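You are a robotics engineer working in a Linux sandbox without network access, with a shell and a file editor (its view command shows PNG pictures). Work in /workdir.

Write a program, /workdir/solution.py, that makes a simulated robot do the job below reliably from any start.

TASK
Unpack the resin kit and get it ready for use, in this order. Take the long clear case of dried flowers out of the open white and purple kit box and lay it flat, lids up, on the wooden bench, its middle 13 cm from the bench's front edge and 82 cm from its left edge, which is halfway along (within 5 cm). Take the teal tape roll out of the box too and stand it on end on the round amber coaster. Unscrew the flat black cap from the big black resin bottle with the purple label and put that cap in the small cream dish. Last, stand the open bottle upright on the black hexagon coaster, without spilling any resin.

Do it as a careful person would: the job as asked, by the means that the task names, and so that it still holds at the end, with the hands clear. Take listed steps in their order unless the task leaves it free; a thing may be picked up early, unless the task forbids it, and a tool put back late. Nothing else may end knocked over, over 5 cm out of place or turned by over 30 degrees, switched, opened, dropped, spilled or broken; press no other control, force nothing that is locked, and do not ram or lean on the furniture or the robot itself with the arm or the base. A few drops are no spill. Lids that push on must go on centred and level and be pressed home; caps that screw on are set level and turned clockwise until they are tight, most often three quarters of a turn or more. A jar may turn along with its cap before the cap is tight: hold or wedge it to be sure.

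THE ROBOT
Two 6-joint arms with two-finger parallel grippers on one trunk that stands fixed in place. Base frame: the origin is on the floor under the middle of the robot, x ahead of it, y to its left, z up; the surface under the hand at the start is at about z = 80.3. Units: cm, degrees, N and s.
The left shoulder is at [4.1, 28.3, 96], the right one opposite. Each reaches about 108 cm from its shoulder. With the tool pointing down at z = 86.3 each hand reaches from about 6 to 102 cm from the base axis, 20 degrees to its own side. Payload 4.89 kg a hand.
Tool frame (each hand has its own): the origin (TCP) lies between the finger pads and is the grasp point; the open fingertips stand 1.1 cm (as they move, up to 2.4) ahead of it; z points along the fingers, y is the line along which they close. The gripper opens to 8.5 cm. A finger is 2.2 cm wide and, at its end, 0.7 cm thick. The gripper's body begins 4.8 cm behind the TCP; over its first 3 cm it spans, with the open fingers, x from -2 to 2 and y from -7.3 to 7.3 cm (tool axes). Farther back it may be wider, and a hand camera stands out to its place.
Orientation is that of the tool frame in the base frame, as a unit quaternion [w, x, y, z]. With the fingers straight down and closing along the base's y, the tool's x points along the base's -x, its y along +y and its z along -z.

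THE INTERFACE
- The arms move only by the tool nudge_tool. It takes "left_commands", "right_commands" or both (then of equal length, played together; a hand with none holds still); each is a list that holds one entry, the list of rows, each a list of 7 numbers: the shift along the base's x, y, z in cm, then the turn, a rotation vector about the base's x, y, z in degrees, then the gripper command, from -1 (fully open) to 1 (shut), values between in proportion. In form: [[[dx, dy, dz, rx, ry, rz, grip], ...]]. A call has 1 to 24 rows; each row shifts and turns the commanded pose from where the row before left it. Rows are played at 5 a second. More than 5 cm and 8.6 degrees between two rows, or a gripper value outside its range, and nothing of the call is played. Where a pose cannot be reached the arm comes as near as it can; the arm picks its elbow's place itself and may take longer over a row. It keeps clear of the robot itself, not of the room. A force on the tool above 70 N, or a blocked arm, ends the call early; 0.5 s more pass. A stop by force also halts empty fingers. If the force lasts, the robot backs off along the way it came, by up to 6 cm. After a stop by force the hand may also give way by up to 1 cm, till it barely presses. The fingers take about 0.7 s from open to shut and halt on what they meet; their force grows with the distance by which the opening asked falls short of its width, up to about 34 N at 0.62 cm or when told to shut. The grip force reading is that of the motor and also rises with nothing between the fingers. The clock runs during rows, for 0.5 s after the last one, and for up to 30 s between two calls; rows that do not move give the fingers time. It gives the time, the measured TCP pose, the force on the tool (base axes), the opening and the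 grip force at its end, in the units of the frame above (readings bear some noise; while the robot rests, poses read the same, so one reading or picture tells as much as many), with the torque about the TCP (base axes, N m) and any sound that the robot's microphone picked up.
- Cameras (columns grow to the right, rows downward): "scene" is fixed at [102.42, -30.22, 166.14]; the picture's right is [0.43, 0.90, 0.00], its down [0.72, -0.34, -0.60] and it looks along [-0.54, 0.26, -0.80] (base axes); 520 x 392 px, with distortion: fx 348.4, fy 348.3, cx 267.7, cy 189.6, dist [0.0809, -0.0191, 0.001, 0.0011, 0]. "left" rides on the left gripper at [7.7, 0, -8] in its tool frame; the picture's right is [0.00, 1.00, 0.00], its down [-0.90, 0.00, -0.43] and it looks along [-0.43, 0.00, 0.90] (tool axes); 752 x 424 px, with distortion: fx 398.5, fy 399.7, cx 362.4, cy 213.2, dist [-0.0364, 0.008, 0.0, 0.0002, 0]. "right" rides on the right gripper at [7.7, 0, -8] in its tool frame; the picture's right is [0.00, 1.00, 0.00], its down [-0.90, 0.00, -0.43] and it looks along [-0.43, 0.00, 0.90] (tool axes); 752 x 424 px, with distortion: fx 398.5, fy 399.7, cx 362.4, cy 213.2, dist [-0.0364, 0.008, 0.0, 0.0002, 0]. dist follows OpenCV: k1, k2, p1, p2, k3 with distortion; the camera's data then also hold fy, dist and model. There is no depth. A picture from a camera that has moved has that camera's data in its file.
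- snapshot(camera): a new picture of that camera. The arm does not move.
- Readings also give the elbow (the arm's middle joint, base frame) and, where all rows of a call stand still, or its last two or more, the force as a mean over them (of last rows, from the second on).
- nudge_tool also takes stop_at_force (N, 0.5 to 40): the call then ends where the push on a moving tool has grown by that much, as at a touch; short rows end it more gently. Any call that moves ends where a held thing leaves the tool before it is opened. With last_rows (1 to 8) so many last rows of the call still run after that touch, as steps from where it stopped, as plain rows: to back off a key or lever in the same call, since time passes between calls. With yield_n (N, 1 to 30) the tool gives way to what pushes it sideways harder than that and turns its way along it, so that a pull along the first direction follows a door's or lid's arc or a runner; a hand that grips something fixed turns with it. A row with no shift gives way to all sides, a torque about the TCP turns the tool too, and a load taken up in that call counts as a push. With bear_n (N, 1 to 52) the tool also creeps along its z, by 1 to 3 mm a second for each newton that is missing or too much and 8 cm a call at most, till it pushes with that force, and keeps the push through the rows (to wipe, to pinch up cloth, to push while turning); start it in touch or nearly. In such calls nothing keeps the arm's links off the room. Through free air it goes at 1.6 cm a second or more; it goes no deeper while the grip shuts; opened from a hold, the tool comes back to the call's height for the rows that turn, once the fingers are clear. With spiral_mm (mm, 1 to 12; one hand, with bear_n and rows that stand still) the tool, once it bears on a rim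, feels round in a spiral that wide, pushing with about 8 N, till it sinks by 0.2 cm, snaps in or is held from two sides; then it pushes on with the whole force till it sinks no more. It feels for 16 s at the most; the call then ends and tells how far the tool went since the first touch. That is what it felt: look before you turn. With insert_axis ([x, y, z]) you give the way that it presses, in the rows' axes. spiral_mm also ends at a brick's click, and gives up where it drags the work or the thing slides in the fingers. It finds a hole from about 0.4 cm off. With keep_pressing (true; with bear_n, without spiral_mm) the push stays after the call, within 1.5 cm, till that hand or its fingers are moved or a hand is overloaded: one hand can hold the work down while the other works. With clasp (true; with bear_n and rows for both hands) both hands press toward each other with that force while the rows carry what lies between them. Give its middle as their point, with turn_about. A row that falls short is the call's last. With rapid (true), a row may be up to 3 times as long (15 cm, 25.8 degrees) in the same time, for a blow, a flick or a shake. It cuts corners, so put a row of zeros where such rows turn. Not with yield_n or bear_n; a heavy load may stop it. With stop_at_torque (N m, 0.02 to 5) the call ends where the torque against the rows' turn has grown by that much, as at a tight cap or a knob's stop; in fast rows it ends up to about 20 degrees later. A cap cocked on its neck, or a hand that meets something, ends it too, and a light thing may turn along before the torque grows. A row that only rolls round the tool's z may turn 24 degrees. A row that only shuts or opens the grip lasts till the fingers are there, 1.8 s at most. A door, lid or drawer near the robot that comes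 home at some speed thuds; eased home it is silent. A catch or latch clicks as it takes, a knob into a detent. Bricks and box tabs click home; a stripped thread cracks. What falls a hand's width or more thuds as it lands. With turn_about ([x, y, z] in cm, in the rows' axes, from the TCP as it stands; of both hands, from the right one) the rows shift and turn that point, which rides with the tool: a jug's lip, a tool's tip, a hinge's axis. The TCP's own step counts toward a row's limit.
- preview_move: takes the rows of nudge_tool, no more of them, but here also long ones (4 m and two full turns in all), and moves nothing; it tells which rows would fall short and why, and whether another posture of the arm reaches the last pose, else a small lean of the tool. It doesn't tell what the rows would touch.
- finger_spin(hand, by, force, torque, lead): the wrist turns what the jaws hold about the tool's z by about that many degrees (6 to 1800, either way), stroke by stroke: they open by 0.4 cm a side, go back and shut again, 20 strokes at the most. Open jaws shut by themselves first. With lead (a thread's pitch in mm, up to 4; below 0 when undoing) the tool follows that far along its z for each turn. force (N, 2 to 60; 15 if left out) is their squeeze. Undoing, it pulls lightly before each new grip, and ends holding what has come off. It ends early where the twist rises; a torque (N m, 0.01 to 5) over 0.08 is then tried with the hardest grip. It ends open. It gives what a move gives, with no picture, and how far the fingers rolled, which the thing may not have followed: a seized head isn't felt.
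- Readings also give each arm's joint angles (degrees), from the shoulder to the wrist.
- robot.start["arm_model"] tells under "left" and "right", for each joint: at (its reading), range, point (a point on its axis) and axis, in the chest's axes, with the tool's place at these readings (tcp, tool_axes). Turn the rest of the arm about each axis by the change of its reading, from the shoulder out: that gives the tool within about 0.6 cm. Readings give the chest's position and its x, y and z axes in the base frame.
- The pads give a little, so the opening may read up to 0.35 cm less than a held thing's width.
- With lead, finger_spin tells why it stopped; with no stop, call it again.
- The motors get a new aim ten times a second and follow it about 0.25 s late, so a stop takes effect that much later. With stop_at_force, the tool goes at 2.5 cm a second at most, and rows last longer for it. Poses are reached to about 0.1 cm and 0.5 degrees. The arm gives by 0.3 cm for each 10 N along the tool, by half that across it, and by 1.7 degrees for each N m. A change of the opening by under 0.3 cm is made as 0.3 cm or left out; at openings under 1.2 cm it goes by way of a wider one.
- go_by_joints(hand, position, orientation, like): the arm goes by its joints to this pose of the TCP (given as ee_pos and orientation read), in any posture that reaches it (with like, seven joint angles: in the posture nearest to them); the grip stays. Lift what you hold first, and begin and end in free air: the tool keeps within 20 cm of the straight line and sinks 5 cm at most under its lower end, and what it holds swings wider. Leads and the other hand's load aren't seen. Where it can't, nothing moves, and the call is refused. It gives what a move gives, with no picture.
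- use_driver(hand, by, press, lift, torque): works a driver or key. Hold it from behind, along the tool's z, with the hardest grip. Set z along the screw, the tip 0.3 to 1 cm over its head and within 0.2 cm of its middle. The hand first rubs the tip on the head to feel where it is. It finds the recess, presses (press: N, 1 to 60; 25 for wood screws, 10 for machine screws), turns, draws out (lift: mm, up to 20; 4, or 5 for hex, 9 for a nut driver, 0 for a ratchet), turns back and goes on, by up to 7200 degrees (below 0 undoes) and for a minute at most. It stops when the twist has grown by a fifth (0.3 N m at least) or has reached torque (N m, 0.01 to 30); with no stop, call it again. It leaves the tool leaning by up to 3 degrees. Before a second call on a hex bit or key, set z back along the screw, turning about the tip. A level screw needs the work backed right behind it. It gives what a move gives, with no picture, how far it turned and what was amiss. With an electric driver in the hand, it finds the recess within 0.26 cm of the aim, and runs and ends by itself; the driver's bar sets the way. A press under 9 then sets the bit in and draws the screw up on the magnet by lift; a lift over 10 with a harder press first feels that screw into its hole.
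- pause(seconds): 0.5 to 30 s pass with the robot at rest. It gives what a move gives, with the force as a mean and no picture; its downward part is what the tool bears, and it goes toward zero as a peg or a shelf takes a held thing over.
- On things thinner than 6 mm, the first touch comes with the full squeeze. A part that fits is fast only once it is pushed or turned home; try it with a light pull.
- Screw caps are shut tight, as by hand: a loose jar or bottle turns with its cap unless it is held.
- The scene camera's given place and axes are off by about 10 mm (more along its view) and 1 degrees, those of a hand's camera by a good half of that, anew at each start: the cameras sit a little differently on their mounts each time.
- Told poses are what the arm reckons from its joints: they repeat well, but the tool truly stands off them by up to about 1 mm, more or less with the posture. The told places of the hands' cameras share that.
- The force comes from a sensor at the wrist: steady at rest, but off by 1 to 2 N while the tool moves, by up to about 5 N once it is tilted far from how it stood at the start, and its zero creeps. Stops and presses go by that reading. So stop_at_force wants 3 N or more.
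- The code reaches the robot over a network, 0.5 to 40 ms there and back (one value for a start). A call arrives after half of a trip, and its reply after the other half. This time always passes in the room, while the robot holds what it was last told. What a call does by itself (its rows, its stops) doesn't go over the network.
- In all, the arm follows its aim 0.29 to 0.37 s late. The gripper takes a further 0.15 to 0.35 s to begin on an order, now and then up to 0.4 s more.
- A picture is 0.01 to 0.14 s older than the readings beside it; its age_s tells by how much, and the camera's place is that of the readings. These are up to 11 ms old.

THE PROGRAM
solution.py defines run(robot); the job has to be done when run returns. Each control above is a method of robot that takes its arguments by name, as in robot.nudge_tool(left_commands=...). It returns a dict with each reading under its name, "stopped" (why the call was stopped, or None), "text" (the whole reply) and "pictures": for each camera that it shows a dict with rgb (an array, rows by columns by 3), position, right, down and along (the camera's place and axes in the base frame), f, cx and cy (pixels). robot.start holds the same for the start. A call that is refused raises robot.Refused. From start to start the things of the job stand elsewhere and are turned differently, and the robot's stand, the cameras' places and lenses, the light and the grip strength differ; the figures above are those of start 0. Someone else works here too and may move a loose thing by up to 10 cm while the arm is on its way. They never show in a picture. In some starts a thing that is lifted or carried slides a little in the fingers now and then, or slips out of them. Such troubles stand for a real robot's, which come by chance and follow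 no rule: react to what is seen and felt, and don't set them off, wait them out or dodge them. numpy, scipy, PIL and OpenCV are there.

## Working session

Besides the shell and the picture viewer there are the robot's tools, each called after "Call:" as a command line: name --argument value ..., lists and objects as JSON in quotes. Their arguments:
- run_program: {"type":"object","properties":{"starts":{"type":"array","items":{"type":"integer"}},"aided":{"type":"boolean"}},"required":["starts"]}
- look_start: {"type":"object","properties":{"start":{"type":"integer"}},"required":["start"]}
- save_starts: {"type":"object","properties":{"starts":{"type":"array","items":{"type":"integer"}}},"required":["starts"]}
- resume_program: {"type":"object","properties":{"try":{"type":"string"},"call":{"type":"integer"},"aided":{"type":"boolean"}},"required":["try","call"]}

Start 0 reads:
time_s: 0.0
left_ee_pos: [64.62, 20.51, 107.88]
left_orientation: [0.0, 0.0, 1.0, 0.0]
left_wrist_force: [0.0, 0.0, 0.0]
left_torque: [0.0, 0.0, 0.0]
left_width: 8.52
left_grip_force: 0.2
left_joint angles: [7.7, 16.5, 0.0, 80.4, 96.8, 90.0, 7.7]
left_elbow: [17.8, 39.68, 136.8]
right_ee_pos: [62.35, -39.13, 105.32]
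right_orientation: [0.0, 0.0, 1.0, -0.001]
right_wrist_force: [0.0, 0.0, 0.0]
right_torque: [0.0, 0.0, 0.0]
right_width: 8.52
right_grip_force: 0.1
right_joint angles: [-10.8, 8.9, 0.0, 93.6, 102.5, 90.1, -10.8]
right_elbow: [12.58, -42.51, 138.01]
chest position: [0.01, -0.01, 96.01]
chest axes: [[1.0, -0.0002, 0.0], [0.0002, 1.0, 0.0], [0.0, 0.0, 1.0]]
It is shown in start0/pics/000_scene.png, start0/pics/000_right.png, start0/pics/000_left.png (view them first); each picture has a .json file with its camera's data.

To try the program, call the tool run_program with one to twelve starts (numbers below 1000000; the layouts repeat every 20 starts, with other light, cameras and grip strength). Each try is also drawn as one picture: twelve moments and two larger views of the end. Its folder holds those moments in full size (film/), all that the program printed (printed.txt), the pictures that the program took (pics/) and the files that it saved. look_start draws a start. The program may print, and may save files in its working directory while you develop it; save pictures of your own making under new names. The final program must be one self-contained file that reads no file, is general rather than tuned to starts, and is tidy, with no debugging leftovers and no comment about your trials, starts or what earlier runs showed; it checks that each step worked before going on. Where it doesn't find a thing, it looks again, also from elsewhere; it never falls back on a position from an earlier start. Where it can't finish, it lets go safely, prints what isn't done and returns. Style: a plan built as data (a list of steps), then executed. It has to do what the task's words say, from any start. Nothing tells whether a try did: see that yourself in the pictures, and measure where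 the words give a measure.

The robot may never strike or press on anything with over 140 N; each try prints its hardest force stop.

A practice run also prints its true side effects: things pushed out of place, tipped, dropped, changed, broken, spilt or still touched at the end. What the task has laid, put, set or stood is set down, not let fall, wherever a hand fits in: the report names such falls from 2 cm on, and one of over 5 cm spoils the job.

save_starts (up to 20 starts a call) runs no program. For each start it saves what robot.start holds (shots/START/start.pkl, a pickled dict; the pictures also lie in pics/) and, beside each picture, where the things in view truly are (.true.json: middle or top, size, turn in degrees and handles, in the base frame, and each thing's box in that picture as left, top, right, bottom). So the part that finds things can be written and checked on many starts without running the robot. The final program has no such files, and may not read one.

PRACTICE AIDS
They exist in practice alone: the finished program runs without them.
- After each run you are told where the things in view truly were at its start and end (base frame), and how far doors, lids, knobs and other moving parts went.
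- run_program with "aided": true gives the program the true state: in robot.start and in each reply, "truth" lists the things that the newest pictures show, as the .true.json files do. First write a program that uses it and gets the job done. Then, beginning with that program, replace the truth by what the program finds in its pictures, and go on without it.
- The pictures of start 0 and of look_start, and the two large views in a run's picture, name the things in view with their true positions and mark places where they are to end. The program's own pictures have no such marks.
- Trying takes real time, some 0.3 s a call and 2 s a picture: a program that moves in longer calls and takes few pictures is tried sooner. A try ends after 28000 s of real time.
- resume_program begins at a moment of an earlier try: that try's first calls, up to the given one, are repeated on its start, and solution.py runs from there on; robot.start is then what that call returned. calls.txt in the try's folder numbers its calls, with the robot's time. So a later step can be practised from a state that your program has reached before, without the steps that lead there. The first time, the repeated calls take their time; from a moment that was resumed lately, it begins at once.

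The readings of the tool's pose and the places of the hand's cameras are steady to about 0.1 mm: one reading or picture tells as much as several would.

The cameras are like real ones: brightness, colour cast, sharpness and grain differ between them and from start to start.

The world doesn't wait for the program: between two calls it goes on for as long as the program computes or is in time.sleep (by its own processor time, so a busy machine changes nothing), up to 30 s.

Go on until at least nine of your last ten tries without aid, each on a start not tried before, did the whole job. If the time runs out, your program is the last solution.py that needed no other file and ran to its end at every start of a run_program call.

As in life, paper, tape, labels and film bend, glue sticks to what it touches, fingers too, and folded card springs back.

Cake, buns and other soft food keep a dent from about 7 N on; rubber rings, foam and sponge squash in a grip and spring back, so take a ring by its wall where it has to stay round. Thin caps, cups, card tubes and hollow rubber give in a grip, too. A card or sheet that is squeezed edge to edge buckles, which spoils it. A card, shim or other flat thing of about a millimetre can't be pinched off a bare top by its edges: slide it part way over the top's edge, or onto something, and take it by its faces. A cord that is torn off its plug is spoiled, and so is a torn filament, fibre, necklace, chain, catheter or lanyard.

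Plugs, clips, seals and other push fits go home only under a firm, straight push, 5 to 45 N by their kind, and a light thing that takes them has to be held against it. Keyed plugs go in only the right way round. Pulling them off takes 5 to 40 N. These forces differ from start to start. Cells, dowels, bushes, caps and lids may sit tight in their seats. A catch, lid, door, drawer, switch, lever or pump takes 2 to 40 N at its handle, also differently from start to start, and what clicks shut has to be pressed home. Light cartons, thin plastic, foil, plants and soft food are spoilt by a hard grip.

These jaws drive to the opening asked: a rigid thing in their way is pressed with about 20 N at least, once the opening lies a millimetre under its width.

```bash
cd /workdir; ls -laR . | head -50; for f in start0/pics/*.json; do echo $f; cat $f; echo; done; nproc; free -g; python3 -c "import cv2, scipy, numpy; print(cv2.__version__, scipy.__version__, numpy.__version__)"
```

```text
.:
total 16
drwxr-xr-x  4 agent agent 4096 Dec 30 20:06 .
drwxr-xr-x 22 root  root  4096 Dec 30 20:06 ..
drwxr-xr-x  2 agent agent 4096 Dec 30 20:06 pics
drwxr-xr-x  3 agent agent 4096 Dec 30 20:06 start0

./pics:
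total 8
drwxr-xr-x 2 agent agent 4096 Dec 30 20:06 .
drwxr-xr-x 4 agent agent 4096 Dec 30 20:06 ..

./start0:
total 12
drwxr-xr-x 3 agent agent 4096 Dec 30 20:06 .
drwxr-xr-x 4 agent agent 4096 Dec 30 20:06 ..
drwxr-xr-x 2 agent agent 4096 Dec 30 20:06 pics

./start0/pics:
total 1276
drwxr-xr-x 2 agent agent   4096 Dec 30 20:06 .
drwxr-xr-x 3 agent agent   4096 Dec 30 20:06 ..
-rw-r--r-- 1 agent agent    266 Jan  1  1970 000_left.json
-rw-r--r-- 1 agent agent 430192 Jan  1  1970 000_left.png
-rw-r--r-- 1 agent agent    269 Jan  1  1970 000_right.json
-rw-r--r-- 1 agent agent 494902 Jan  1  1970 000_right.png
-rw-r--r-- 1 agent agent    273 Jan  1  1970 000_scene.json
-rw-r--r-- 1 agent agent 354915 Jan  1  1970 000_scene.png
start0/pics/000_left.json
{"position": [56.93, 20.56, 115.86], "right": [0.0009, 1.0, -0.0008], "down": [0.903, -0.0006, 0.4295], "along": [0.4295, -0.001, -0.903], "f": 398.5, "cx": 362.4, "cy": 213.2, "fy": 399.7, "dist": [-0.0364, 0.008, 0.0, 0.0002, 0], "model": "radial", "age_s": 0.038}
start0/pics/000_right.json
{"position": [54.62, -39.12, 113.35], "right": [0.0005, 1.0, -0.0024], "down": [0.9028, 0.0006, 0.4301], "along": [0.4301, -0.0024, -0.9028], "f": 398.5, "cx": 362.4, "cy": 213.2, "fy": 399.7, "dist": [-0.0364, 0.008, 0.0, 0.0002, 0], "model": "radial", "age_s": 0.038}
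start0/pics/000_scene.json
{"position": [102.42, -30.22, 166.14], "right": [0.4288, 0.9034, 0.0], "down": [0.725, -0.3442, -0.5965], "along": [-0.5389, 0.2558, -0.8026], "f": 348.4, "cx": 267.7, "cy": 189.6, "fy": 348.3, "dist": [0.0809, -0.0191, 0.001, 0.0011, 0], "model": "radial", "age_s": 0.048}
2
               total        used        free      shared  buff/cache   available
Mem:               3           0           3           0           0           3
Swap:              0           0           0
4.12.0 1.16.1 2.3.5
```

View /workdir/start0/pics/000_scene.png

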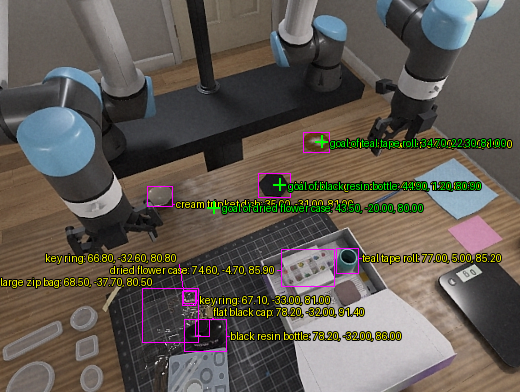

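View /workdir/start0/pics/000_left.png

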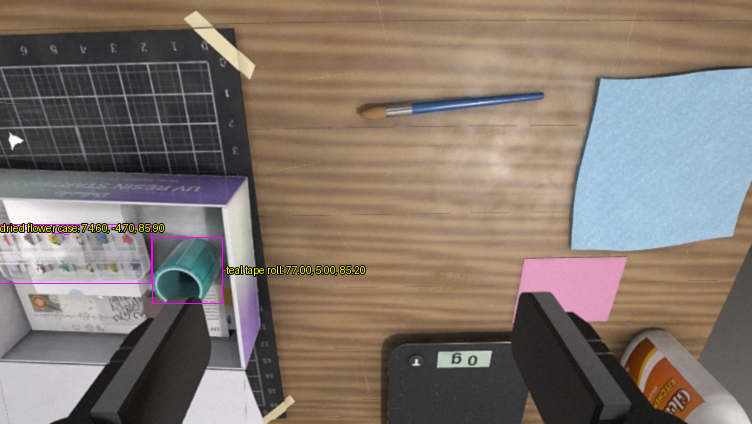

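View /workdir/start0/pics/000_right.png

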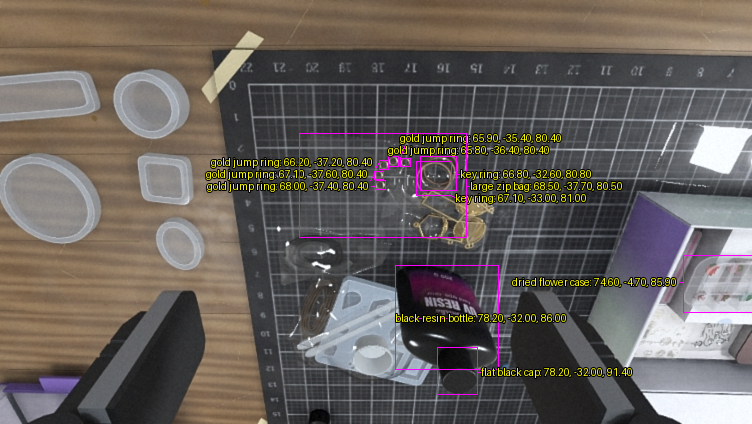

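Call:
save_starts --starts '[0,1,2,3,4,5,6,7,8,9,10,11,12,13,14,15,16,17,18,19]'

```text
shots/0: start.pkl, pics/000_scene.true.json, pics/000_right.true.json, pics/000_left.true.json
shots/1: start.pkl, pics/000_scene.true.json, pics/000_right.true.json, pics/000_left.true.json
shots/2: start.pkl, pics/000_scene.true.json, pics/000_right.true.json, pics/000_left.true.json
shots/3: start.pkl, pics/000_scene.true.json, pics/000_right.true.json, pics/000_left.true.json
shots/4: start.pkl, pics/000_scene.true.json, pics/000_right.true.json, pics/000_left.true.json
shots/5: start.pkl, pics/000_scene.true.json, pics/000_right.true.json, pics/000_left.true.json
shots/6: start.pkl, pics/000_scene.true.json, pics/000_right.true.json, pics/000_left.true.json
shots/7: start.pkl, pics/000_scene.true.json, pics/000_right.true.json, pics/000_left.true.json
shots/8: start.pkl, pics/000_scene.true.json, pics/000_right.true.json, pics/000_left.true.json
shots/9: start.pkl, pics/000_scene.true.json, pics/000_right.true.json, pics/000_left.true.json
shots/10: start.pkl, pics/000_scene.true.json, pics/000_right.true.json, pics/000_left.true.json
shots/11: start.pkl, pics/000_scene.true.json, pics/000_right.true.json, pics/000_left.true.json
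shots/12: start.pkl, pics/000_scene.true.json, pics/000_right.true.json, pics/000_left.true.json
shots/13: start.pkl, pics/000_scene.true.json, pics/000_right.true.json, pics/000_left.true.json
shots/14: start.pkl, pics/000_scene.true.json, pics/000_right.true.json, pics/000_left.true.json
shots/15: start.pkl, pics/000_scene.true.json, pics/000_right.true.json, pics/000_left.true.json
shots/16: start.pkl, pics/000_scene.true.json, pics/000_right.true.json, pics/000_left.true.json
shots/17: start.pkl, pics/000_scene.true.json, pics/000_right.true.json, pics/000_left.true.json
shots/18: start.pkl, pics/000_scene.true.json, pics/000_right.true.json, pics/000_left.true.json
shots/19: start.pkl, pics/000_scene.true.json, pics/000_right.true.json, pics/000_left.true.json
```

```bash
cd /workdir; ls -la shots/0 shots/0/pics; cat shots/0/pics/000_scene.true.json; echo; cat shots/0/pics/000_left.true.json; python3 -c "
import pickle
d=pickle.load(open('shots/0/start.pkl','rb'))
for k,v in d.items():
    if k=='pictures':
        for c,p in v.items():
            print(c,{a:(b if a!='rgb' else b.shape) for a,b in p.items()})
    else: print(k,':',v)
"
```

```text
shots/0:
total 2484
drwxr-xr-x  3 agent agent    4096 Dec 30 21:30 .
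drwxr-xr-x 22 agent agent    4096 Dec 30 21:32 ..
drwxr-xr-x  2 agent agent    4096 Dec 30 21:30 pics
-rw-r--r--  1 agent agent 2529563 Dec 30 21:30 start.pkl

shots/0/pics:
total 1304
drwxr-xr-x 2 agent agent   4096 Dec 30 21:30 .
drwxr-xr-x 3 agent agent   4096 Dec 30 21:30 ..
-rw-r--r-- 1 agent agent    266 Jan  1  1970 000_left.json
-rw-r--r-- 1 agent agent 451744 Jan  1  1970 000_left.png
-rw-r--r-- 1 agent agent   2268 Jan  1  1970 000_left.true.json
-rw-r--r-- 1 agent agent    269 Jan  1  1970 000_right.json
-rw-r--r-- 1 agent agent 496562 Jan  1  1970 000_right.png
-rw-r--r-- 1 agent agent   2529 Jan  1  1970 000_right.true.json
-rw-r--r-- 1 agent agent    273 Jan  1  1970 000_scene.json
-rw-r--r-- 1 agent agent 346705 Jan  1  1970 000_scene.png
-rw-r--r-- 1 agent agent   2500 Jan  1  1970 000_scene.true.json
{"time_s": 0.0, "things": [{"name": "dried flower case", "centre": [74.6, -4.7, 85.9], "size": [13.0, 5.0, 1.0], "yaw": -90.0, "tilt": 0, "foot_top_z": [85.3, 86.4], "box": [281, 249, 334, 286]}, {"name": "craft bench", "top": [43.5, -20.0, 80.0], "size": [152.0, 23.0], "yaw": -90.0}, {"name": "teal tape roll", "centre": [77.0, 5.0, 85.2], "size": [4.5, 4.5, 4.8], "yaw": -90.0, "tilt": 0, "foot_top_z": [82.8, 87.6], "box": [336, 248, 358, 273]}, {"name": "amber resin coaster", "centre": [34.7, 22.3, 80.3], "size": [8.6, 8.6, 0.7], "yaw": -8.0, "tilt": 0, "foot_top_z": [80.0, 80.7], "box": [303, 132, 329, 152]}, {"name": "black resin bottle", "centre": [78.2, -32.0, 86.0], "size": [8.0, 3.8, 11.4], "yaw": -105.0, "tilt": 0, "foot_top_z": [80.3, 91.7], "box": [184, 319, 226, 351]}, {"name": "cream trinket dish", "centre": [35.0, -31.0, 81.0], "size": [7.2, 7.2, 2.0], "yaw": -178.0, "tilt": 0, "foot_top_z": [80.0, 82.0], "box": [147, 186, 172, 206]}, {"name": "black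 hexagon coaster", "centre": [44.9, 1.2, 80.3], "size": [9.6, 8.3, 0.6], "yaw": 59.0, "tilt": 0, "foot_top_z": [80.0, 80.6], "box": [258, 173, 290, 197]}, {"name": "flat black cap", "centre": [78.2, -32.0, 91.4], "size": [2.8, 2.7, 2.2], "yaw": -105.0, "tilt": 0, "foot_top_z": [90.3, 92.5], "box": [195, 319, 209, 336]}, {"name": "gold jump ring", "centre": [66.2, -37.2, 80.4], "size": [0.8, 0.8, 0.1], "yaw": -90.0, "tilt": 0, "foot_top_z": [80.3, 80.4]}, {"name": "gold jump ring", "centre": [65.8, -36.4, 80.4], "size": [0.8, 0.8, 0.1], "yaw": 60.0, "tilt": 2, "foot_top_z": [80.3, 80.5]}, {"name": "gold jump ring", "centre": [65.9, -35.4, 80.4], "size": [0.8, 0.8, 0.1], "yaw": 109.0, "tilt": 5, "foot_top_z": [80.3, 80.6]}, {"name": "gold jump ring", "centre": [67.1, -37.6, 80.4], "size": [0.8, 0.8, 0.1], "yaw": -40.0, "tilt": 0, "foot_top_z": [80.3, 80.4]}, {"name": "key ring", "centre": [67.1, -33.0, 81.0], "size": [3.1, 3.1, 0.3], "yaw": 50.0, "tilt": 2, "foot_top_z": [80.8, 81.2], "box": [182, 291, 195, 305]}, {"name": "large zip bag", "centre": [68.5, -37.7, 80.5], "corners": [[73.2, -32.3, 80.3], [65.0, -30.0, 80.5], [63.3, -43.3, 80.3], [72.5, -44.9, 80.8]], "top_z": 81.4, "box": [142, 288, 198, 342]}, {"name": "gold jump ring", "centre": [68.0, -37.4, 80.4], "size": [0.8, 0.8, 0.1], "yaw": 10.0, "tilt": 1, "foot_top_z": [80.3, 80.5]}, {"name": "key ring", "centre": [66.8, -32.6, 80.8], "size": [3.1, 3.1, 0.3], "yaw": -20.0, "tilt": 2, "foot_top_z": [80.6, 81.0], "box": [183, 290, 196, 303]}]}
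{"time_s": 0.0, "things": [{"name": "dried flower case", "centre": [74.6, -4.7, 85.9], "size": [13.0, 5.0, 1.0], "yaw": -90.0, "tilt": 0, "foot_top_z": [85.3, 86.4], "box": [-12, 224, 151, 283]}, {"name": "craft bench", "top": [43.5, -20.0, 80.0], "size": [152.0, 23.0], "yaw": -90.0}, {"name": "teal tape roll", "centre": [77.0, 5.0, 85.2], "size": [4.5, 4.5, 4.8], "yaw": -90.0, "tilt": 0, "foot_top_z": [82.8, 87.6], "box": [152, 237, 222, 303]}, {"name": "amber resin coaster", "centre": [34.7, 22.3, 80.3], "size": [8.6, 8.6, 0.7], "yaw": -8.0, "tilt": 0, "foot_top_z": [80.0, 80.7]}, {"name": "black resin bottle", "centre": [78.2, -32.0, 86.0], "size": [8.0, 3.8, 11.4], "yaw": -105.0, "tilt": 0, "foot_top_z": [80.3, 91.7]}, {"name": "cream trinket dish", "centre": [35.0, -31.0, 81.0], "size": [7.2, 7.2, 2.0], "yaw": -178.0, "tilt": 0, "foot_top_z": [80.0, 82.0]}, {"name": "black hexagon coaster", "centre": [44.9, 1.2, 80.3], "size": [9.6, 8.3, 0.6], "yaw": 59.0, "tilt": 0, "foot_top_z": [80.0, 80.6]}, {"name": "flat black cap", "centre": [78.2, -32.0, 91.4], "size": [2.8, 2.7, 2.2], "yaw": -105.0, "tilt": 0, "foot_top_z": [90.3, 92.5]}, {"name": "gold jump ring", "centre": [66.2, -37.2, 80.4], "size": [0.8, 0.8, 0.1], "yaw": -90.0, "tilt": 0, "foot_top_z": [80.3, 80.4]}, {"name": "gold jump ring", "centre": [65.8, -36.4, 80.4], "size": [0.8, 0.8, 0.1], "yaw": 60.0, "tilt": 2, "foot_top_z": [80.3, 80.5]}, {"name": "gold jump ring", "centre": [65.9, -35.4, 80.4], "size": [0.8, 0.8, 0.1], "yaw": 109.0, "tilt": 5, "foot_top_z": [80.3, 80.6]}, {"name": "gold jump ring", "centre": [67.1, -37.6, 80.4], "size": [0.8, 0.8, 0.1], "yaw": -40.0, "tilt": 0, "foot_top_z": [80.3, 80.4]}, {"name": "key ring", "centre": [67.1, -33.0, 81.0], "size": [3.1, 3.1, 0.3], "yaw": 50.0, "tilt": 2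, "foot_top_z": [80.8, 81.2]}, {"name": "large zip bag", "centre": [68.5, -37.7, 80.5], "corners": [[73.2, -32.3, 80.3], [65.0, -30.0, 80.5], [63.3, -43.3, 80.3], [72.5, -44.9, 80.8]], "top_z": 81.4}, {"name": "gold jump ring", "centre": [68.0, -37.4, 80.4], "size": [0.8, 0.8, 0.1], "yaw": 10.0, "tilt": 1, "foot_top_z": [80.3, 80.5]}, {"name": "key ring", "centre": [66.8, -32.6, 80.8], "size": [3.1, 3.1, 0.3], "yaw": -20.0, "tilt": 2, "foot_top_z": [80.6, 81.0]}]}stopped : None
text : time_s: 0.0
left_ee_pos: [64.62, 20.51, 107.88]
left_orientation: [0.0, 0.0, 1.0, 0.0]
left_wrist_force: [0.0, 0.0, 0.0]
left_torque: [0.0, 0.0, 0.0]
left_width: 8.52
left_grip_force: 0.2
left_joint angles: [7.7, 16.5, 0.0, 80.4, 96.8, 90.0, 7.7]
left_elbow: [17.8, 39.68, 136.8]
right_ee_pos: [62.35, -39.13, 105.32]
right_orientation: [0.0, 0.0, 1.0, -0.001]
right_wrist_force: [0.0, 0.0, 0.0]
right_torque: [0.0, 0.0, 0.0]
right_width: 8.52
right_grip_force: 0.1
right_joint angles: [-10.8, 8.9, 0.0, 93.6, 102.5, 90.1, -10.8]
right_elbow: [12.58, -42.51, 138.01]
chest position: [0.01, -0.01, 96.01]
chest axes: [[1.0, -0.0002, 0.0], [0.0002, 1.0, 0.0], [0.0, 0.0, 1.0]]
time_s : 0.0
left_ee_pos : [64.62, 20.51, 107.88]
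left_orientation : [0.0, 0.0, 1.0, 0.0]
left_wrist_force : [0.0, 0.0, 0.0]
left_torque : [0.0, 0.0, 0.0]
left_width : 8.52
left_grip_force : 0.2
left_joint angles : [7.7, 16.5, 0.0, 80.4, 96.8, 90.0, 7.7]
left_elbow : [17.8, 39.68, 136.8]
right_ee_pos : [62.35, -39.13, 105.32]
right_orientation : [0.0, 0.0, 1.0, -0.001]
right_wrist_force : [0.0, 0.0, 0.0]
right_torque : [0.0, 0.0, 0.0]
right_width : 8.52
right_grip_force : 0.1
right_joint angles : [-10.8, 8.9, 0.0, 93.6, 102.5, 90.1, -10.8]
right_elbow : [12.58, -42.51, 138.01]
chest position : [0.01, -0.01, 96.01]
chest axes : [[1.0, -0.0002, 0.0], [0.0002, 1.0, 0.0], [0.0, 0.0, 1.0]]
scene {'position': array([102.42, -30.22, 166.14]), 'right': array([0.4288, 0.9034, 0.    ]), 'down': array([ 0.725 , -0.3442, -0.5965]), 'along': array([-0.5389,  0.2558, -0.8026]), 'f': 348.4, 'cx': 267.7, 'cy': 189.6, 'fy': 348.3, 'dist': array([ 0.0809, -0.0191,  0.001 ,  0.0011,  0.    ]), 'model': 'radial', 'age_s': 0.048, 'rgb': (392, 520, 3)}
right {'position': array([ 54.62, -39.12, 113.35]), 'right': array([ 5.0e-04,  1.0e+00, -2.4e-03]), 'down': array([9.028e-01, 6.000e-04, 4.301e-01]), 'along': array([ 0.4301, -0.0024, -0.9028]), 'f': 398.5, 'cx': 362.4, 'cy': 213.2, 'fy': 399.7, 'dist': array([-0.0364,  0.008 ,  0.    ,  0.0002,  0.    ]), 'model': 'radial', 'age_s': 0.038, 'rgb': (424, 752, 3)}
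left {'position': array([ 56.93,  20.56, 115.86]), 'right': array([ 9.e-04,  1.e+00, -8.e-04]), 'down': array([ 9.030e-01, -6.000e-04,  4.295e-01]), 'along': array([ 0.4295, -0.001 , -0.903 ]), 'f': 398.5, 'cx': 362.4, 'cy': 213.2, 'fy': 399.7, 'dist': array([-0.0364,  0.008 ,  0.    ,  0.0002,  0.    ]), 'model': 'radial', 'age_s': 0.038, 'rgb': (424, 752, 3)}
arm_model : {'left': {'at': [7.72, 16.46, 0.0, 80.39, 96.85, 90.0, 7.73], 'range': [[-170.0, 170.0], [-95.0, 112.0], [0.0, 0.0], [2.0, 164.0], [-66.0, 273.0], [-170.0, 170.0], [-175.0, 175.0]], 'point': [[6.0, 42.0, 0.0], [4.15, 28.32, 0.0], [4.15, 28.32, 0.0], [17.84, 39.69, 40.76], [56.41, 34.46, 36.08], [54.7, 21.88, 36.08], [64.61, 20.53, 26.08]], 'axis': [[0.0, 0.0, -1.0], [0.1343, 0.9909, 0.0], [0.0, 0.0, 0.0], [0.1343, 0.9909, 0.0], [-0.1343, -0.9909, 0.0], [0.9909, -0.1343, -0.0001], [0.0001, 0.0, 1.0]], 'slides': [False, False, False, False, False, False, False], 'tcp': [64.61, 20.53, 11.88], 'tool_axes': [[-1.0, -0.0003, 0.0001], [-0.0003, 1.0, 0.0], [-0.0001, 0.0, -1.0]]}, 'right': {'at': [-10.75, 8.86, 0.0, 93.62, 102.51, 90.09, -10.8], 'range': [[-170.0, 170.0], [-95.0, 112.0], [0.0, 0.0], [2.0, 164.0], [-66.0, 273.0], [-170.0, 170.0], [-175.0, 175.0]], 'point': [[6.0, -42.0, 0.0], [8.58, -28.44, 0.0], [8.58, -28.44, 0.0], [12.56, -42.53, 41.99], [50.16, -49.67, 33.52], [52.53, -37.2, 33.52], [62.36, -39.08, 23.53]], 'axis': [[0.0, 0.0, 1.0], [0.1866, 0.9824, 0.0], [0.0, 0.0, 0.0], [0.1866, 0.9824, 0.0], [-0.1866, -0.9824, 0.0], [-0.9824, 0.1866, -0.0005], [0.0002, -0.0016, -1.0]], 'slides': [False, False, False, False, False, False, False], 'tcp': [62.36, -39.1, 9.32], 'tool_axes': [[-1.0, -0.0008, -0.0002], [-0.0008, 1.0, -0.0016], [0.0002, -0.0016, -1.0]]}}
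```

```bash
cd /workdir; cat > tab.py <<'E'
import json,pickle,sys,glob
import numpy as np
names=['dried flower case','craft bench','teal tape roll','amber resin coaster','black resin bottle','flat black cap','cream trinket dish','black hexagon coaster']
for s in range(20):
    T={}
    for c in ['scene','left','right']:
        for t in json.load(open(f'shots/{s}/pics/000_{c}.true.json'))['things']:
            T.setdefault(t['name'],t)
    d=pickle.load(open(f'shots/{s}/start.pkl','rb'))
    print('---',s,d['left_ee_pos'],d['right_ee_pos'],d['pictures']['scene']['position'],d['pictures']['scene']['along'],d['pictures']['scene']['f'],d['pictures']['left']['f'])
    for n in names:
        t=T.get(n)
        if t is None: print('  ',n,None); continue
        print('  ',n.ljust(24),t.get('centre',t.get('top')),t['size'],t['yaw'],t.get('tilt'),t.get('foot_top_z'))
E
python3 tab.py
```

```text
--- 0 [64.62, 20.51, 107.88] [62.35, -39.13, 105.32] [102.42 -30.22 166.14] [-0.5389  0.2558 -0.8026] 348.4 398.5
   dried flower case        [74.6, -4.7, 85.9] [13.0, 5.0, 1.0] -90.0 0 [85.3, 86.4]
   craft bench              [43.5, -20.0, 80.0] [152.0, 23.0] -90.0 None None
   teal tape roll           [77.0, 5.0, 85.2] [4.5, 4.5, 4.8] -90.0 0 [82.8, 87.6]
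   amber resin coaster      [34.7, 22.3, 80.3] [8.6, 8.6, 0.7] -8.0 0 [80.0, 80.7]
   black resin bottle       [78.2, -32.0, 86.0] [8.0, 3.8, 11.4] -105.0 0 [80.3, 91.7]
   flat black cap           [78.2, -32.0, 91.4] [2.8, 2.7, 2.2] -105.0 0 [90.3, 92.5]
   cream trinket dish       [35.0, -31.0, 81.0] [7.2, 7.2, 2.0] -178.0 0 [80.0, 82.0]
   black hexagon coaster    [44.9, 1.2, 80.3] [9.6, 8.3, 0.6] 59.0 0 [80.0, 80.6]
--- 1 [54.89, 11.34, 109.05] [59.09, -36.79, 115.26] [105.32  50.91 166.9 ] [-0.529  -0.468  -0.7079] 396.8 398.5
   dried flower case        [79.6, -4.7, 85.9] [13.0, 5.0, 1.0] -90.0 0 [85.3, 86.4]
   craft bench              [48.5, -20.0, 80.0] [152.0, 23.0] -90.0 None None
   teal tape roll           [82.0, 5.0, 85.2] [4.5, 4.5, 4.8] -90.0 0 [82.8, 87.6]
   amber resin coaster      [52.2, 38.2, 80.3] [8.6, 8.6, 0.7] -65.0 0 [80.0, 80.7]
   black resin bottle       [83.2, -32.0, 86.0] [8.0, 3.8, 11.4] -105.0 0 [80.3, 91.7]
   flat black cap           [83.2, -32.0, 91.4] [2.8, 2.7, 2.2] -105.0 0 [90.3, 92.5]
   cream trinket dish       [48.4, -69.7, 81.0] [7.2, 7.2, 2.0] 119.0 0 [80.0, 82.0]
   black hexagon coaster    [59.1, -15.3, 80.5] [9.6, 8.3, 0.6] 91.0 2 [80.0, 80.9]
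--- 2 [50.46, 24.46, 115.15] [52.63, -19.2, 109.79] [102.88  24.65 173.46] [-0.5246 -0.2353 -0.8182] 431.5 398.5
   dried flower case        [74.6, 5.3, 85.9] [13.0, 5.0, 1.0] -90.0 0 [85.3, 86.4]
   craft bench              [43.5, -10.0, 80.0] [152.0, 23.0] -90.0 None None
   teal tape roll           [77.0, 15.0, 85.2] [4.5, 4.5, 4.8] -90.0 0 [82.8, 87.6]
   amber resin coaster      [53.5, 37.9, 80.3] [8.6, 8.6, 0.7] -6.0 0 [80.0, 80.7]
   black resin bottle       [78.2, -22.0, 86.0] [8.0, 3.8, 11.4] -105.0 0 [80.3, 91.7]
   flat black cap           [78.2, -22.0, 91.4] [2.8, 2.7, 2.2] -105.0 0 [90.3, 92.5]
   cream trinket dish       [48.9, -56.2, 81.0] [7.2, 7.2, 2.0] -66.0 0 [80.0, 82.0]
   black hexagon coaster    [48.7, 11.1, 80.3] [9.6, 8.3, 0.6] 94.0 0 [80.0, 80.6]
--- 3 [52.74, 18.99, 105.77] [62.73, -37.44, 112.01] [ 99.32 -62.64 150.78] [-0.4972  0.5858 -0.64  ] 406.9 398.5
   dried flower case        [74.6, 0.3, 85.9] [13.0, 5.0, 1.0] -90.0 0 [85.3, 86.4]
   craft bench              [43.5, -15.0, 80.0] [152.0, 23.0] -90.0 None None
   teal tape roll           [77.0, 10.0, 85.2] [4.5, 4.5, 4.8] -90.0 0 [82.8, 87.6]
   amber resin coaster      [48.7, 46.6, 80.3] [8.6, 8.6, 0.7] -43.0 0 [80.0, 80.7]
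   black resin bottle       [78.2, -27.0, 86.0] [8.0, 3.8, 11.4] -105.0 0 [80.3, 91.7]
   flat black cap           [78.2, -27.0, 91.4] [2.8, 2.7, 2.2] -105.0 0 [90.3, 92.5]
   cream trinket dish       [52.2, -42.8, 81.0] [7.2, 7.2, 2.0] -44.0 0 [80.0, 82.0]
   black hexagon coaster    [44.3, 3.8, 80.3] [9.6, 8.3, 0.6] -128.0 0 [80.0, 80.6]
--- 4 [57.28, 23.89, 111.39] [59.3, -27.86, 108.1] [ 15.58  72.71 148.41] [ 0.3822 -0.6546 -0.6522] 511.2 398.5
   dried flower case        [79.6, -4.7, 85.9] [13.0, 5.0, 1.0] -90.0 0 [85.3, 86.4]
   craft bench              [48.5, -20.0, 80.0] [152.0, 23.0] -90.0 None None
   teal tape roll           [82.0, 5.0, 85.2] [4.5, 4.5, 4.8] -90.0 0 [82.8, 87.6]
   amber resin coaster      [57.2, 38.3, 80.3] [8.6, 8.6, 0.7] 53.0 0 [80.0, 80.7]
   black resin bottle       [83.2, -32.0, 86.0] [8.0, 3.8, 11.4] -105.0 0 [80.3, 91.7]
   flat black cap           [83.2, -32.0, 91.4] [2.8, 2.7, 2.2] -105.0 0 [90.3, 92.5]
   cream trinket dish       [41.9, -33.2, 81.0] [7.2, 7.2, 2.0] -69.0 0 [80.0, 82.0]
   black hexagon coaster    [49.4, 20.0, 80.3] [9.6, 8.3, 0.6] 126.0 0 [80.0, 80.6]
--- 5 [50.4, 24.42, 106.3] [63.68, -35.1, 112.65] [107.87 -47.17 173.57] [-0.5506  0.3416 -0.7617] 417.9 398.5
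   dried flower case        [79.6, 5.3, 85.9] [13.0, 5.0, 1.0] -90.0 0 [85.3, 86.4]
   craft bench              [48.5, -10.0, 80.0] [152.0, 23.0] -90.0 None None
   teal tape roll           [82.0, 15.0, 85.2] [4.5, 4.5, 4.8] -90.0 0 [82.8, 87.6]
   amber resin coaster      [43.0, 39.6, 80.3] [8.6, 8.6, 0.7] -176.0 0 [80.0, 80.7]
   black resin bottle       [83.2, -22.0, 86.0] [8.0, 3.8, 11.4] -105.0 0 [80.3, 91.7]
   flat black cap           [83.2, -22.0, 91.4] [2.8, 2.7, 2.2] -105.0 0 [90.3, 92.5]
   cream trinket dish       [52.0, -54.0, 81.0] [7.2, 7.2, 2.0] 162.0 0 [80.0, 82.0]
   black hexagon coaster    [46.0, 10.9, 80.3] [9.6, 8.3, 0.6] -131.0 0 [80.0, 80.6]
--- 6 [54.37, 13.85, 108.66] [55.45, -34.6, 109.46] [ 98.69 -65.44 147.46] [-0.4681  0.631  -0.6187] 439.6 398.5
   dried flower case        [79.6, 0.3, 85.9] [13.0, 5.0, 1.0] -90.0 0 [85.3, 86.4]
   craft bench              [48.5, -15.0, 80.0] [152.0, 23.0] -90.0 None None
   teal tape roll           [82.0, 10.0, 85.2] [4.5, 4.5, 4.8] -90.0 0 [82.8, 87.6]
   amber resin coaster      [53.9, 36.0, 80.3] [8.6, 8.6, 0.7] 77.0 0 [80.0, 80.7]
   black resin bottle       [83.2, -27.0, 86.0] [8.0, 3.8, 11.4] -105.0 0 [80.3, 91.7]
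   flat black cap           [83.2, -27.0, 91.4] [2.8, 2.7, 2.2] -105.0 0 [90.3, 92.5]
   cream trinket dish       [48.8, -41.5, 81.0] [7.2, 7.2, 2.0] 179.0 0 [80.0, 82.0]
   black hexagon coaster    [55.5, 0.4, 80.3] [9.6, 8.3, 0.6] 1.0 0 [80.0, 80.6]
--- 7 [57.82, 22.39, 108.53] [60.65, -29.63, 110.93] [ 93.28 -50.53 163.3 ] [-0.3484  0.539  -0.7669] 366.1 398.5
   dried flower case        [84.6, 5.3, 85.9] [13.0, 5.0, 1.0] -90.0 0 [85.3, 86.4]
   craft bench              [53.5, -10.0, 80.0] [152.0, 23.0] -90.0 None None
   teal tape roll           [87.0, 15.0, 85.2] [4.5, 4.5, 4.8] -90.0 0 [82.8, 87.6]
   amber resin coaster      [45.9, 38.2, 80.3] [8.6, 8.6, 0.7] -36.0 0 [80.0, 80.7]
   black resin bottle       [88.2, -22.0, 86.0] [8.0, 3.8, 11.4] -105.0 0 [80.3, 91.7]
   flat black cap           [88.2, -22.0, 91.4] [2.8, 2.7, 2.2] -105.0 0 [90.3, 92.5]
   cream trinket dish       [50.4, -31.1, 81.0] [7.2, 7.2, 2.0] -115.0 0 [80.0, 82.0]
   black hexagon coaster    [51.5, 6.7, 80.3] [9.6, 8.3, 0.6] -40.0 0 [80.0, 80.6]
--- 8 [60.86, 17.28, 108.3] [48.21, -35.74, 107.93] [ 84.35 -85.07 164.27] [-0.2911  0.6145 -0.7333] 399.3 398.5
   dried flower case        [79.6, -4.7, 85.9] [13.0, 5.0, 1.0] -90.0 0 [85.3, 86.4]
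   craft bench              [48.5, -20.0, 80.0] [152.0, 23.0] -90.0 None None
   teal tape roll           [82.0, 5.0, 85.2] [4.5, 4.5, 4.8] -90.0 0 [82.8, 87.6]
   amber resin coaster      [45.3, 14.6, 80.3] [8.6, 8.6, 0.7] -66.0 0 [80.0, 80.7]
   black resin bottle       [83.2, -32.0, 86.0] [8.0, 3.8, 11.4] -105.0 0 [80.3, 91.7]
   flat black cap None
   cream trinket dish       [43.9, -61.4, 81.0] [7.2, 7.2, 2.0] 115.0 0 [80.0, 82.0]
   black hexagon coaster    [41.7, -2.4, 80.3] [9.6, 8.3, 0.6] -99.0 0 [80.0, 80.6]
--- 9 [60.43, 18.45, 106.0] [54.18, -40.3, 110.35] [100.17 -42.54 160.8 ] [-0.5357  0.3428 -0.7717] 352.9 398.5
   dried flower case        [74.6, -4.7, 85.9] [13.0, 5.0, 1.0] -90.0 0 [85.3, 86.4]
   craft bench              [43.5, -20.0, 80.0] [152.0, 23.0] -90.0 None None
   teal tape roll           [77.0, 5.0, 85.2] [4.5, 4.5, 4.8] -90.0 0 [82.8, 87.6]
   amber resin coaster      [48.3, 2.0, 80.3] [8.6, 8.6, 0.7] -82.0 0 [80.0, 80.7]
   black resin bottle       [78.2, -32.0, 86.0] [8.0, 3.8, 11.4] -105.0 0 [80.3, 91.7]
   flat black cap None
   cream trinket dish       [50.7, -35.4, 81.0] [7.2, 7.2, 2.0] 71.0 0 [80.0, 82.0]
   black hexagon coaster    [42.2, 11.7, 80.3] [9.6, 8.3, 0.6] -1.0 0 [80.0, 80.6]
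--- 10 [58.48, 13.24, 110.95] [68.6, -35.9, 107.71] [102.22 -38.58 173.06] [-0.5488  0.2177 -0.8071] 386.8 398.5
   dried flower case        [74.6, -4.7, 85.9] [13.0, 5.0, 1.0] -90.0 0 [85.3, 86.4]
   craft bench              [43.5, -20.0, 80.0] [152.0, 23.0] -90.0 None None
   teal tape roll           [77.0, 5.0, 85.2] [4.5, 4.5, 4.8] -90.0 0 [82.8, 87.6]
   amber resin coaster      [38.2, 25.2, 80.3] [8.6, 8.6, 0.7] 107.0 0 [80.0, 80.7]
   black resin bottle       [78.2, -32.0, 86.0] [8.0, 3.8, 11.4] -105.0 0 [80.3, 91.7]
   flat black cap           [78.2, -32.0, 91.4] [2.8, 2.7, 2.2] -105.0 0 [90.3, 92.5]
   cream trinket dish       [35.4, -51.3, 81.0] [7.2, 7.2, 2.0] -102.0 0 [80.0, 82.0]
   black hexagon coaster    [36.3, 6.0, 80.3] [9.6, 8.3, 0.6] 157.0 0 [80.0, 80.6]
--- 11 [57.46, 23.59, 113.55] [58.31, -30.68, 108.2] [ 15.42  72.58 146.5 ] [ 0.3475 -0.6926 -0.632 ] 492.9 398.5
   dried flower case        [79.6, 5.3, 85.9] [13.0, 5.0, 1.0] -90.0 0 [85.3, 86.4]
   craft bench              [48.5, -10.0, 80.0] [152.0, 23.0] -90.0 None None
   teal tape roll           [82.0, 15.0, 85.2] [4.5, 4.5, 4.8] -90.0 0 [82.8, 87.6]
   amber resin coaster      [58.3, 37.7, 80.3] [8.6, 8.6, 0.7] 111.0 0 [80.0, 80.7]
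   black resin bottle       [83.2, -22.0, 86.0] [8.0, 3.8, 11.4] -105.0 0 [80.3, 91.7]
   flat black cap           [83.2, -22.0, 91.4] [2.8, 2.7, 2.2] -105.0 0 [90.3, 92.5]
   cream trinket dish       [45.5, -25.5, 81.0] [7.2, 7.2, 2.0] -171.0 0 [80.0, 82.0]
   black hexagon coaster    [45.2, 4.4, 80.3] [9.6, 8.3, 0.6] 164.0 0 [80.0, 80.6]
--- 12 [60.14, 26.83, 112.83] [60.98, -26.25, 110.33] [-22.81 109.47 206.33] [ 0.4228 -0.6049 -0.6748] 533.8 398.5
   dried flower case        [74.6, 5.3, 85.9] [13.0, 5.0, 1.0] -90.0 0 [85.3, 86.4]
   craft bench None
   teal tape roll           [77.0, 15.0, 85.2] [4.5, 4.5, 4.8] -90.0 0 [82.8, 87.6]
   amber resin coaster      [37.2, 34.8, 80.3] [8.6, 8.6, 0.7] -170.0 0 [80.0, 80.7]
   black resin bottle       [78.2, -22.0, 86.0] [8.0, 3.8, 11.4] -105.0 0 [80.3, 91.7]
   flat black cap           [78.2, -22.0, 91.4] [2.8, 2.7, 2.2] -105.0 0 [90.3, 92.5]
   cream trinket dish       [51.5, -54.9, 81.0] [7.2, 7.2, 2.0] -60.0 0 [80.0, 82.0]
   black hexagon coaster    [41.7, 20.2, 80.3] [9.6, 8.3, 0.6] -159.0 0 [80.0, 80.6]
--- 13 [54.53, 12.91, 105.14] [52.58, -33.57, 114.46] [112.77 -28.56 173.69] [-0.5196  0.1583 -0.8396] 424.1 398.5
   dried flower case        [84.6, -4.7, 85.9] [13.0, 5.0, 1.0] -90.0 0 [85.3, 86.4]
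   craft bench              [53.5, -20.0, 80.0] [152.0, 23.0] -90.0 None None
   teal tape roll           [87.0, 5.0, 85.2] [4.5, 4.5, 4.8] -90.0 0 [82.8, 87.6]
   amber resin coaster      [47.2, 26.6, 80.3] [8.6, 8.6, 0.7] 1.0 0 [80.0, 80.7]
   black resin bottle       [88.2, -32.0, 86.0] [8.0, 3.8, 11.4] -105.0 0 [80.3, 91.7]
   flat black cap None
   cream trinket dish       [58.4, -44.6, 81.0] [7.2, 7.2, 2.0] 149.0 0 [80.0, 82.0]
   black hexagon coaster    [59.0, 3.5, 80.3] [9.6, 8.3, 0.6] 80.0 0 [80.0, 80.6]
--- 14 [52.91, 18.43, 105.64] [64.55, -31.61, 108.03] [ 74.04  67.66 144.19] [-0.2543 -0.7074 -0.6595] 433.3 398.5
   dried flower case        [79.6, 0.3, 85.9] [13.0, 5.0, 1.0] -90.0 0 [85.3, 86.4]
   craft bench              [48.5, -15.0, 80.0] [152.0, 23.0] -90.0 None None
   teal tape roll           [82.0, 10.0, 85.2] [4.5, 4.5, 4.8] -90.0 0 [82.8, 87.6]
   amber resin coaster      [63.3, 31.3, 80.3] [8.6, 8.6, 0.7] -171.0 0 [80.0, 80.7]
   black resin bottle       [83.2, -27.0, 86.0] [8.0, 3.8, 11.4] -105.0 0 [80.3, 91.7]
   flat black cap           [83.2, -27.0, 91.4] [2.8, 2.7, 2.2] -105.0 0 [90.3, 92.5]
   cream trinket dish       [56.2, -40.9, 81.0] [7.2, 7.2, 2.0] -174.0 0 [80.0, 82.0]
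   black hexagon coaster    [45.3, 14.8, 80.3] [9.6, 8.3, 0.6] 174.0 0 [80.0, 80.6]
--- 15 [53.77, 15.85, 111.27] [60.64, -32.44, 105.8] [107.15 -26.38 171.81] [-0.5737  0.1409 -0.8069] 390.9 398.5
   dried flower case        [79.6, 5.3, 85.9] [13.0, 5.0, 1.0] -90.0 0 [85.3, 86.4]
   craft bench              [48.5, -10.0, 80.0] [152.0, 23.0] -90.0 None None
   teal tape roll           [82.0, 15.0, 85.2] [4.5, 4.5, 4.8] -90.0 0 [82.8, 87.6]
   amber resin coaster      [54.9, 28.4, 80.3] [8.6, 8.6, 0.7] -105.0 0 [80.0, 80.7]
   black resin bottle       [83.2, -22.0, 86.0] [8.0, 3.8, 11.4] -105.0 0 [80.3, 91.7]
   flat black cap           [83.2, -22.0, 91.4] [2.8, 2.7, 2.2] -105.0 0 [90.3, 92.5]
   cream trinket dish       [48.5, -55.3, 81.0] [7.2, 7.2, 2.0] -38.0 0 [80.0, 82.0]
   black hexagon coaster    [40.6, 17.2, 80.3] [9.6, 8.3, 0.6] 99.0 0 [80.0, 80.6]
--- 16 [57.92, 14.52, 109.74] [59.95, -31.9, 106.68] [115.02 -12.38 170.02] [-0.5816 -0.0774 -0.8098] 425.0 398.5
   dried flower case        [84.6, -4.7, 85.9] [13.0, 5.0, 1.0] -90.0 0 [85.3, 86.4]
   craft bench              [53.5, -20.0, 80.0] [152.0, 23.0] -90.0 None None
   teal tape roll           [87.0, 5.0, 85.2] [4.5, 4.5, 4.8] -90.0 0 [82.8, 87.6]
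   amber resin coaster      [62.8, 15.8, 80.3] [8.6, 8.6, 0.7] -137.0 0 [80.0, 80.7]
   black resin bottle       [88.2, -32.0, 86.0] [8.0, 3.8, 11.4] -105.0 0 [80.3, 91.7]
   flat black cap           [88.2, -32.0, 91.4] [2.8, 2.7, 2.2] -105.0 0 [90.3, 92.5]
   cream trinket dish       [48.9, -67.4, 81.0] [7.2, 7.2, 2.0] 15.0 0 [80.0, 82.0]
   black hexagon coaster    [46.7, -0.1, 80.3] [9.6, 8.3, 0.6] -58.0 0 [80.0, 80.6]
--- 17 [54.98, 10.95, 110.27] [63.53, -30.82, 106.62] [115.46  14.14 163.49] [-0.5658 -0.2632 -0.7814] 433.4 398.5
   dried flower case        [84.6, 0.3, 85.9] [13.0, 5.0, 1.0] -90.0 0 [85.3, 86.4]
   craft bench              [53.5, -15.0, 80.0] [152.0, 23.0] -90.0 None None
   teal tape roll           [87.0, 10.0, 85.2] [4.5, 4.5, 4.8] -90.0 0 [82.8, 87.6]
   amber resin coaster      [65.4, 20.5, 80.3] [8.6, 8.6, 0.7] 15.0 0 [80.0, 80.7]
   black resin bottle       [88.2, -27.0, 86.0] [8.0, 3.8, 11.4] -105.0 0 [80.3, 91.7]
   flat black cap           [88.2, -27.0, 91.4] [2.8, 2.7, 2.2] -105.0 0 [90.3, 92.5]
   cream trinket dish       [60.9, -64.3, 81.0] [7.2, 7.2, 2.0] -23.0 0 [80.0, 82.0]
   black hexagon coaster    [49.4, -0.5, 80.3] [9.6, 8.3, 0.6] -138.0 0 [80.0, 80.6]
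--- 18 [53.18, 17.75, 109.06] [48.05, -28.84, 111.78] [ 84.46  61.43 166.3 ] [-0.3846 -0.5261 -0.7585] 403.0 398.5
   dried flower case        [74.6, 0.3, 85.9] [13.0, 5.0, 1.0] -90.0 0 [85.3, 86.4]
   craft bench              [43.5, -15.0, 80.0] [152.0, 23.0] -90.0 None None
   teal tape roll           [77.0, 10.0, 85.2] [4.5, 4.5, 4.8] -90.0 0 [82.8, 87.6]
   amber resin coaster      [49.5, 43.1, 80.3] [8.6, 8.6, 0.7] -20.0 0 [80.0, 80.7]
   black resin bottle       [78.2, -27.0, 86.0] [8.0, 3.8, 11.4] -105.0 0 [80.3, 91.7]
   flat black cap None
   cream trinket dish       [40.3, -61.2, 81.0] [7.2, 7.2, 2.0] 132.0 0 [80.0, 82.0]
   black hexagon coaster    [49.7, 2.7, 80.3] [9.6, 8.3, 0.6] -115.0 0 [80.0, 80.6]
--- 19 [65.38, 23.96, 107.75] [61.33, -42.42, 108.65] [103.8    6.58 170.24] [-0.5094 -0.1764 -0.8423] 413.0 398.5
   dried flower case        [79.6, 0.3, 85.9] [13.0, 5.0, 1.0] -90.0 0 [85.3, 86.4]
   craft bench              [48.5, -15.0, 80.0] [152.0, 23.0] -90.0 None None
   teal tape roll           [82.0, 10.0, 85.2] [4.5, 4.5, 4.8] -90.0 0 [82.8, 87.6]
   amber resin coaster      [46.9, 17.4, 80.3] [8.6, 8.6, 0.7] -9.0 0 [80.0, 80.7]
   black resin bottle       [83.2, -27.0, 86.0] [8.0, 3.8, 11.4] -105.0 0 [80.3, 91.7]
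   flat black cap           [83.2, -27.0, 91.4] [2.8, 2.7, 2.2] -105.0 0 [90.3, 92.5]
   cream trinket dish       [51.0, -56.4, 81.0] [7.2, 7.2, 2.0] -165.0 0 [80.0, 82.0]
   black hexagon coaster    [41.4, 6.4, 80.3] [9.6, 8.3, 0.6] 103.0 0 [80.0, 80.6]
```

```bash
cd /workdir; mkdir -p view; cat > mont.py <<'E'
import cv2,numpy as np
for k in range(4):
    ims=[cv2.imread(f'shots/{s}/pics/000_scene.png') for s in range(k*6,min(20,k*6+6))]
    while len(ims)<6: ims.append(np.zeros_like(ims[0]))
    cv2.imwrite(f'view/scene{k}.png',np.vstack([np.hstack(ims[:3]),np.hstack(ims[3:])]))
E
python3 mont.py
```

```text
(no output)
```

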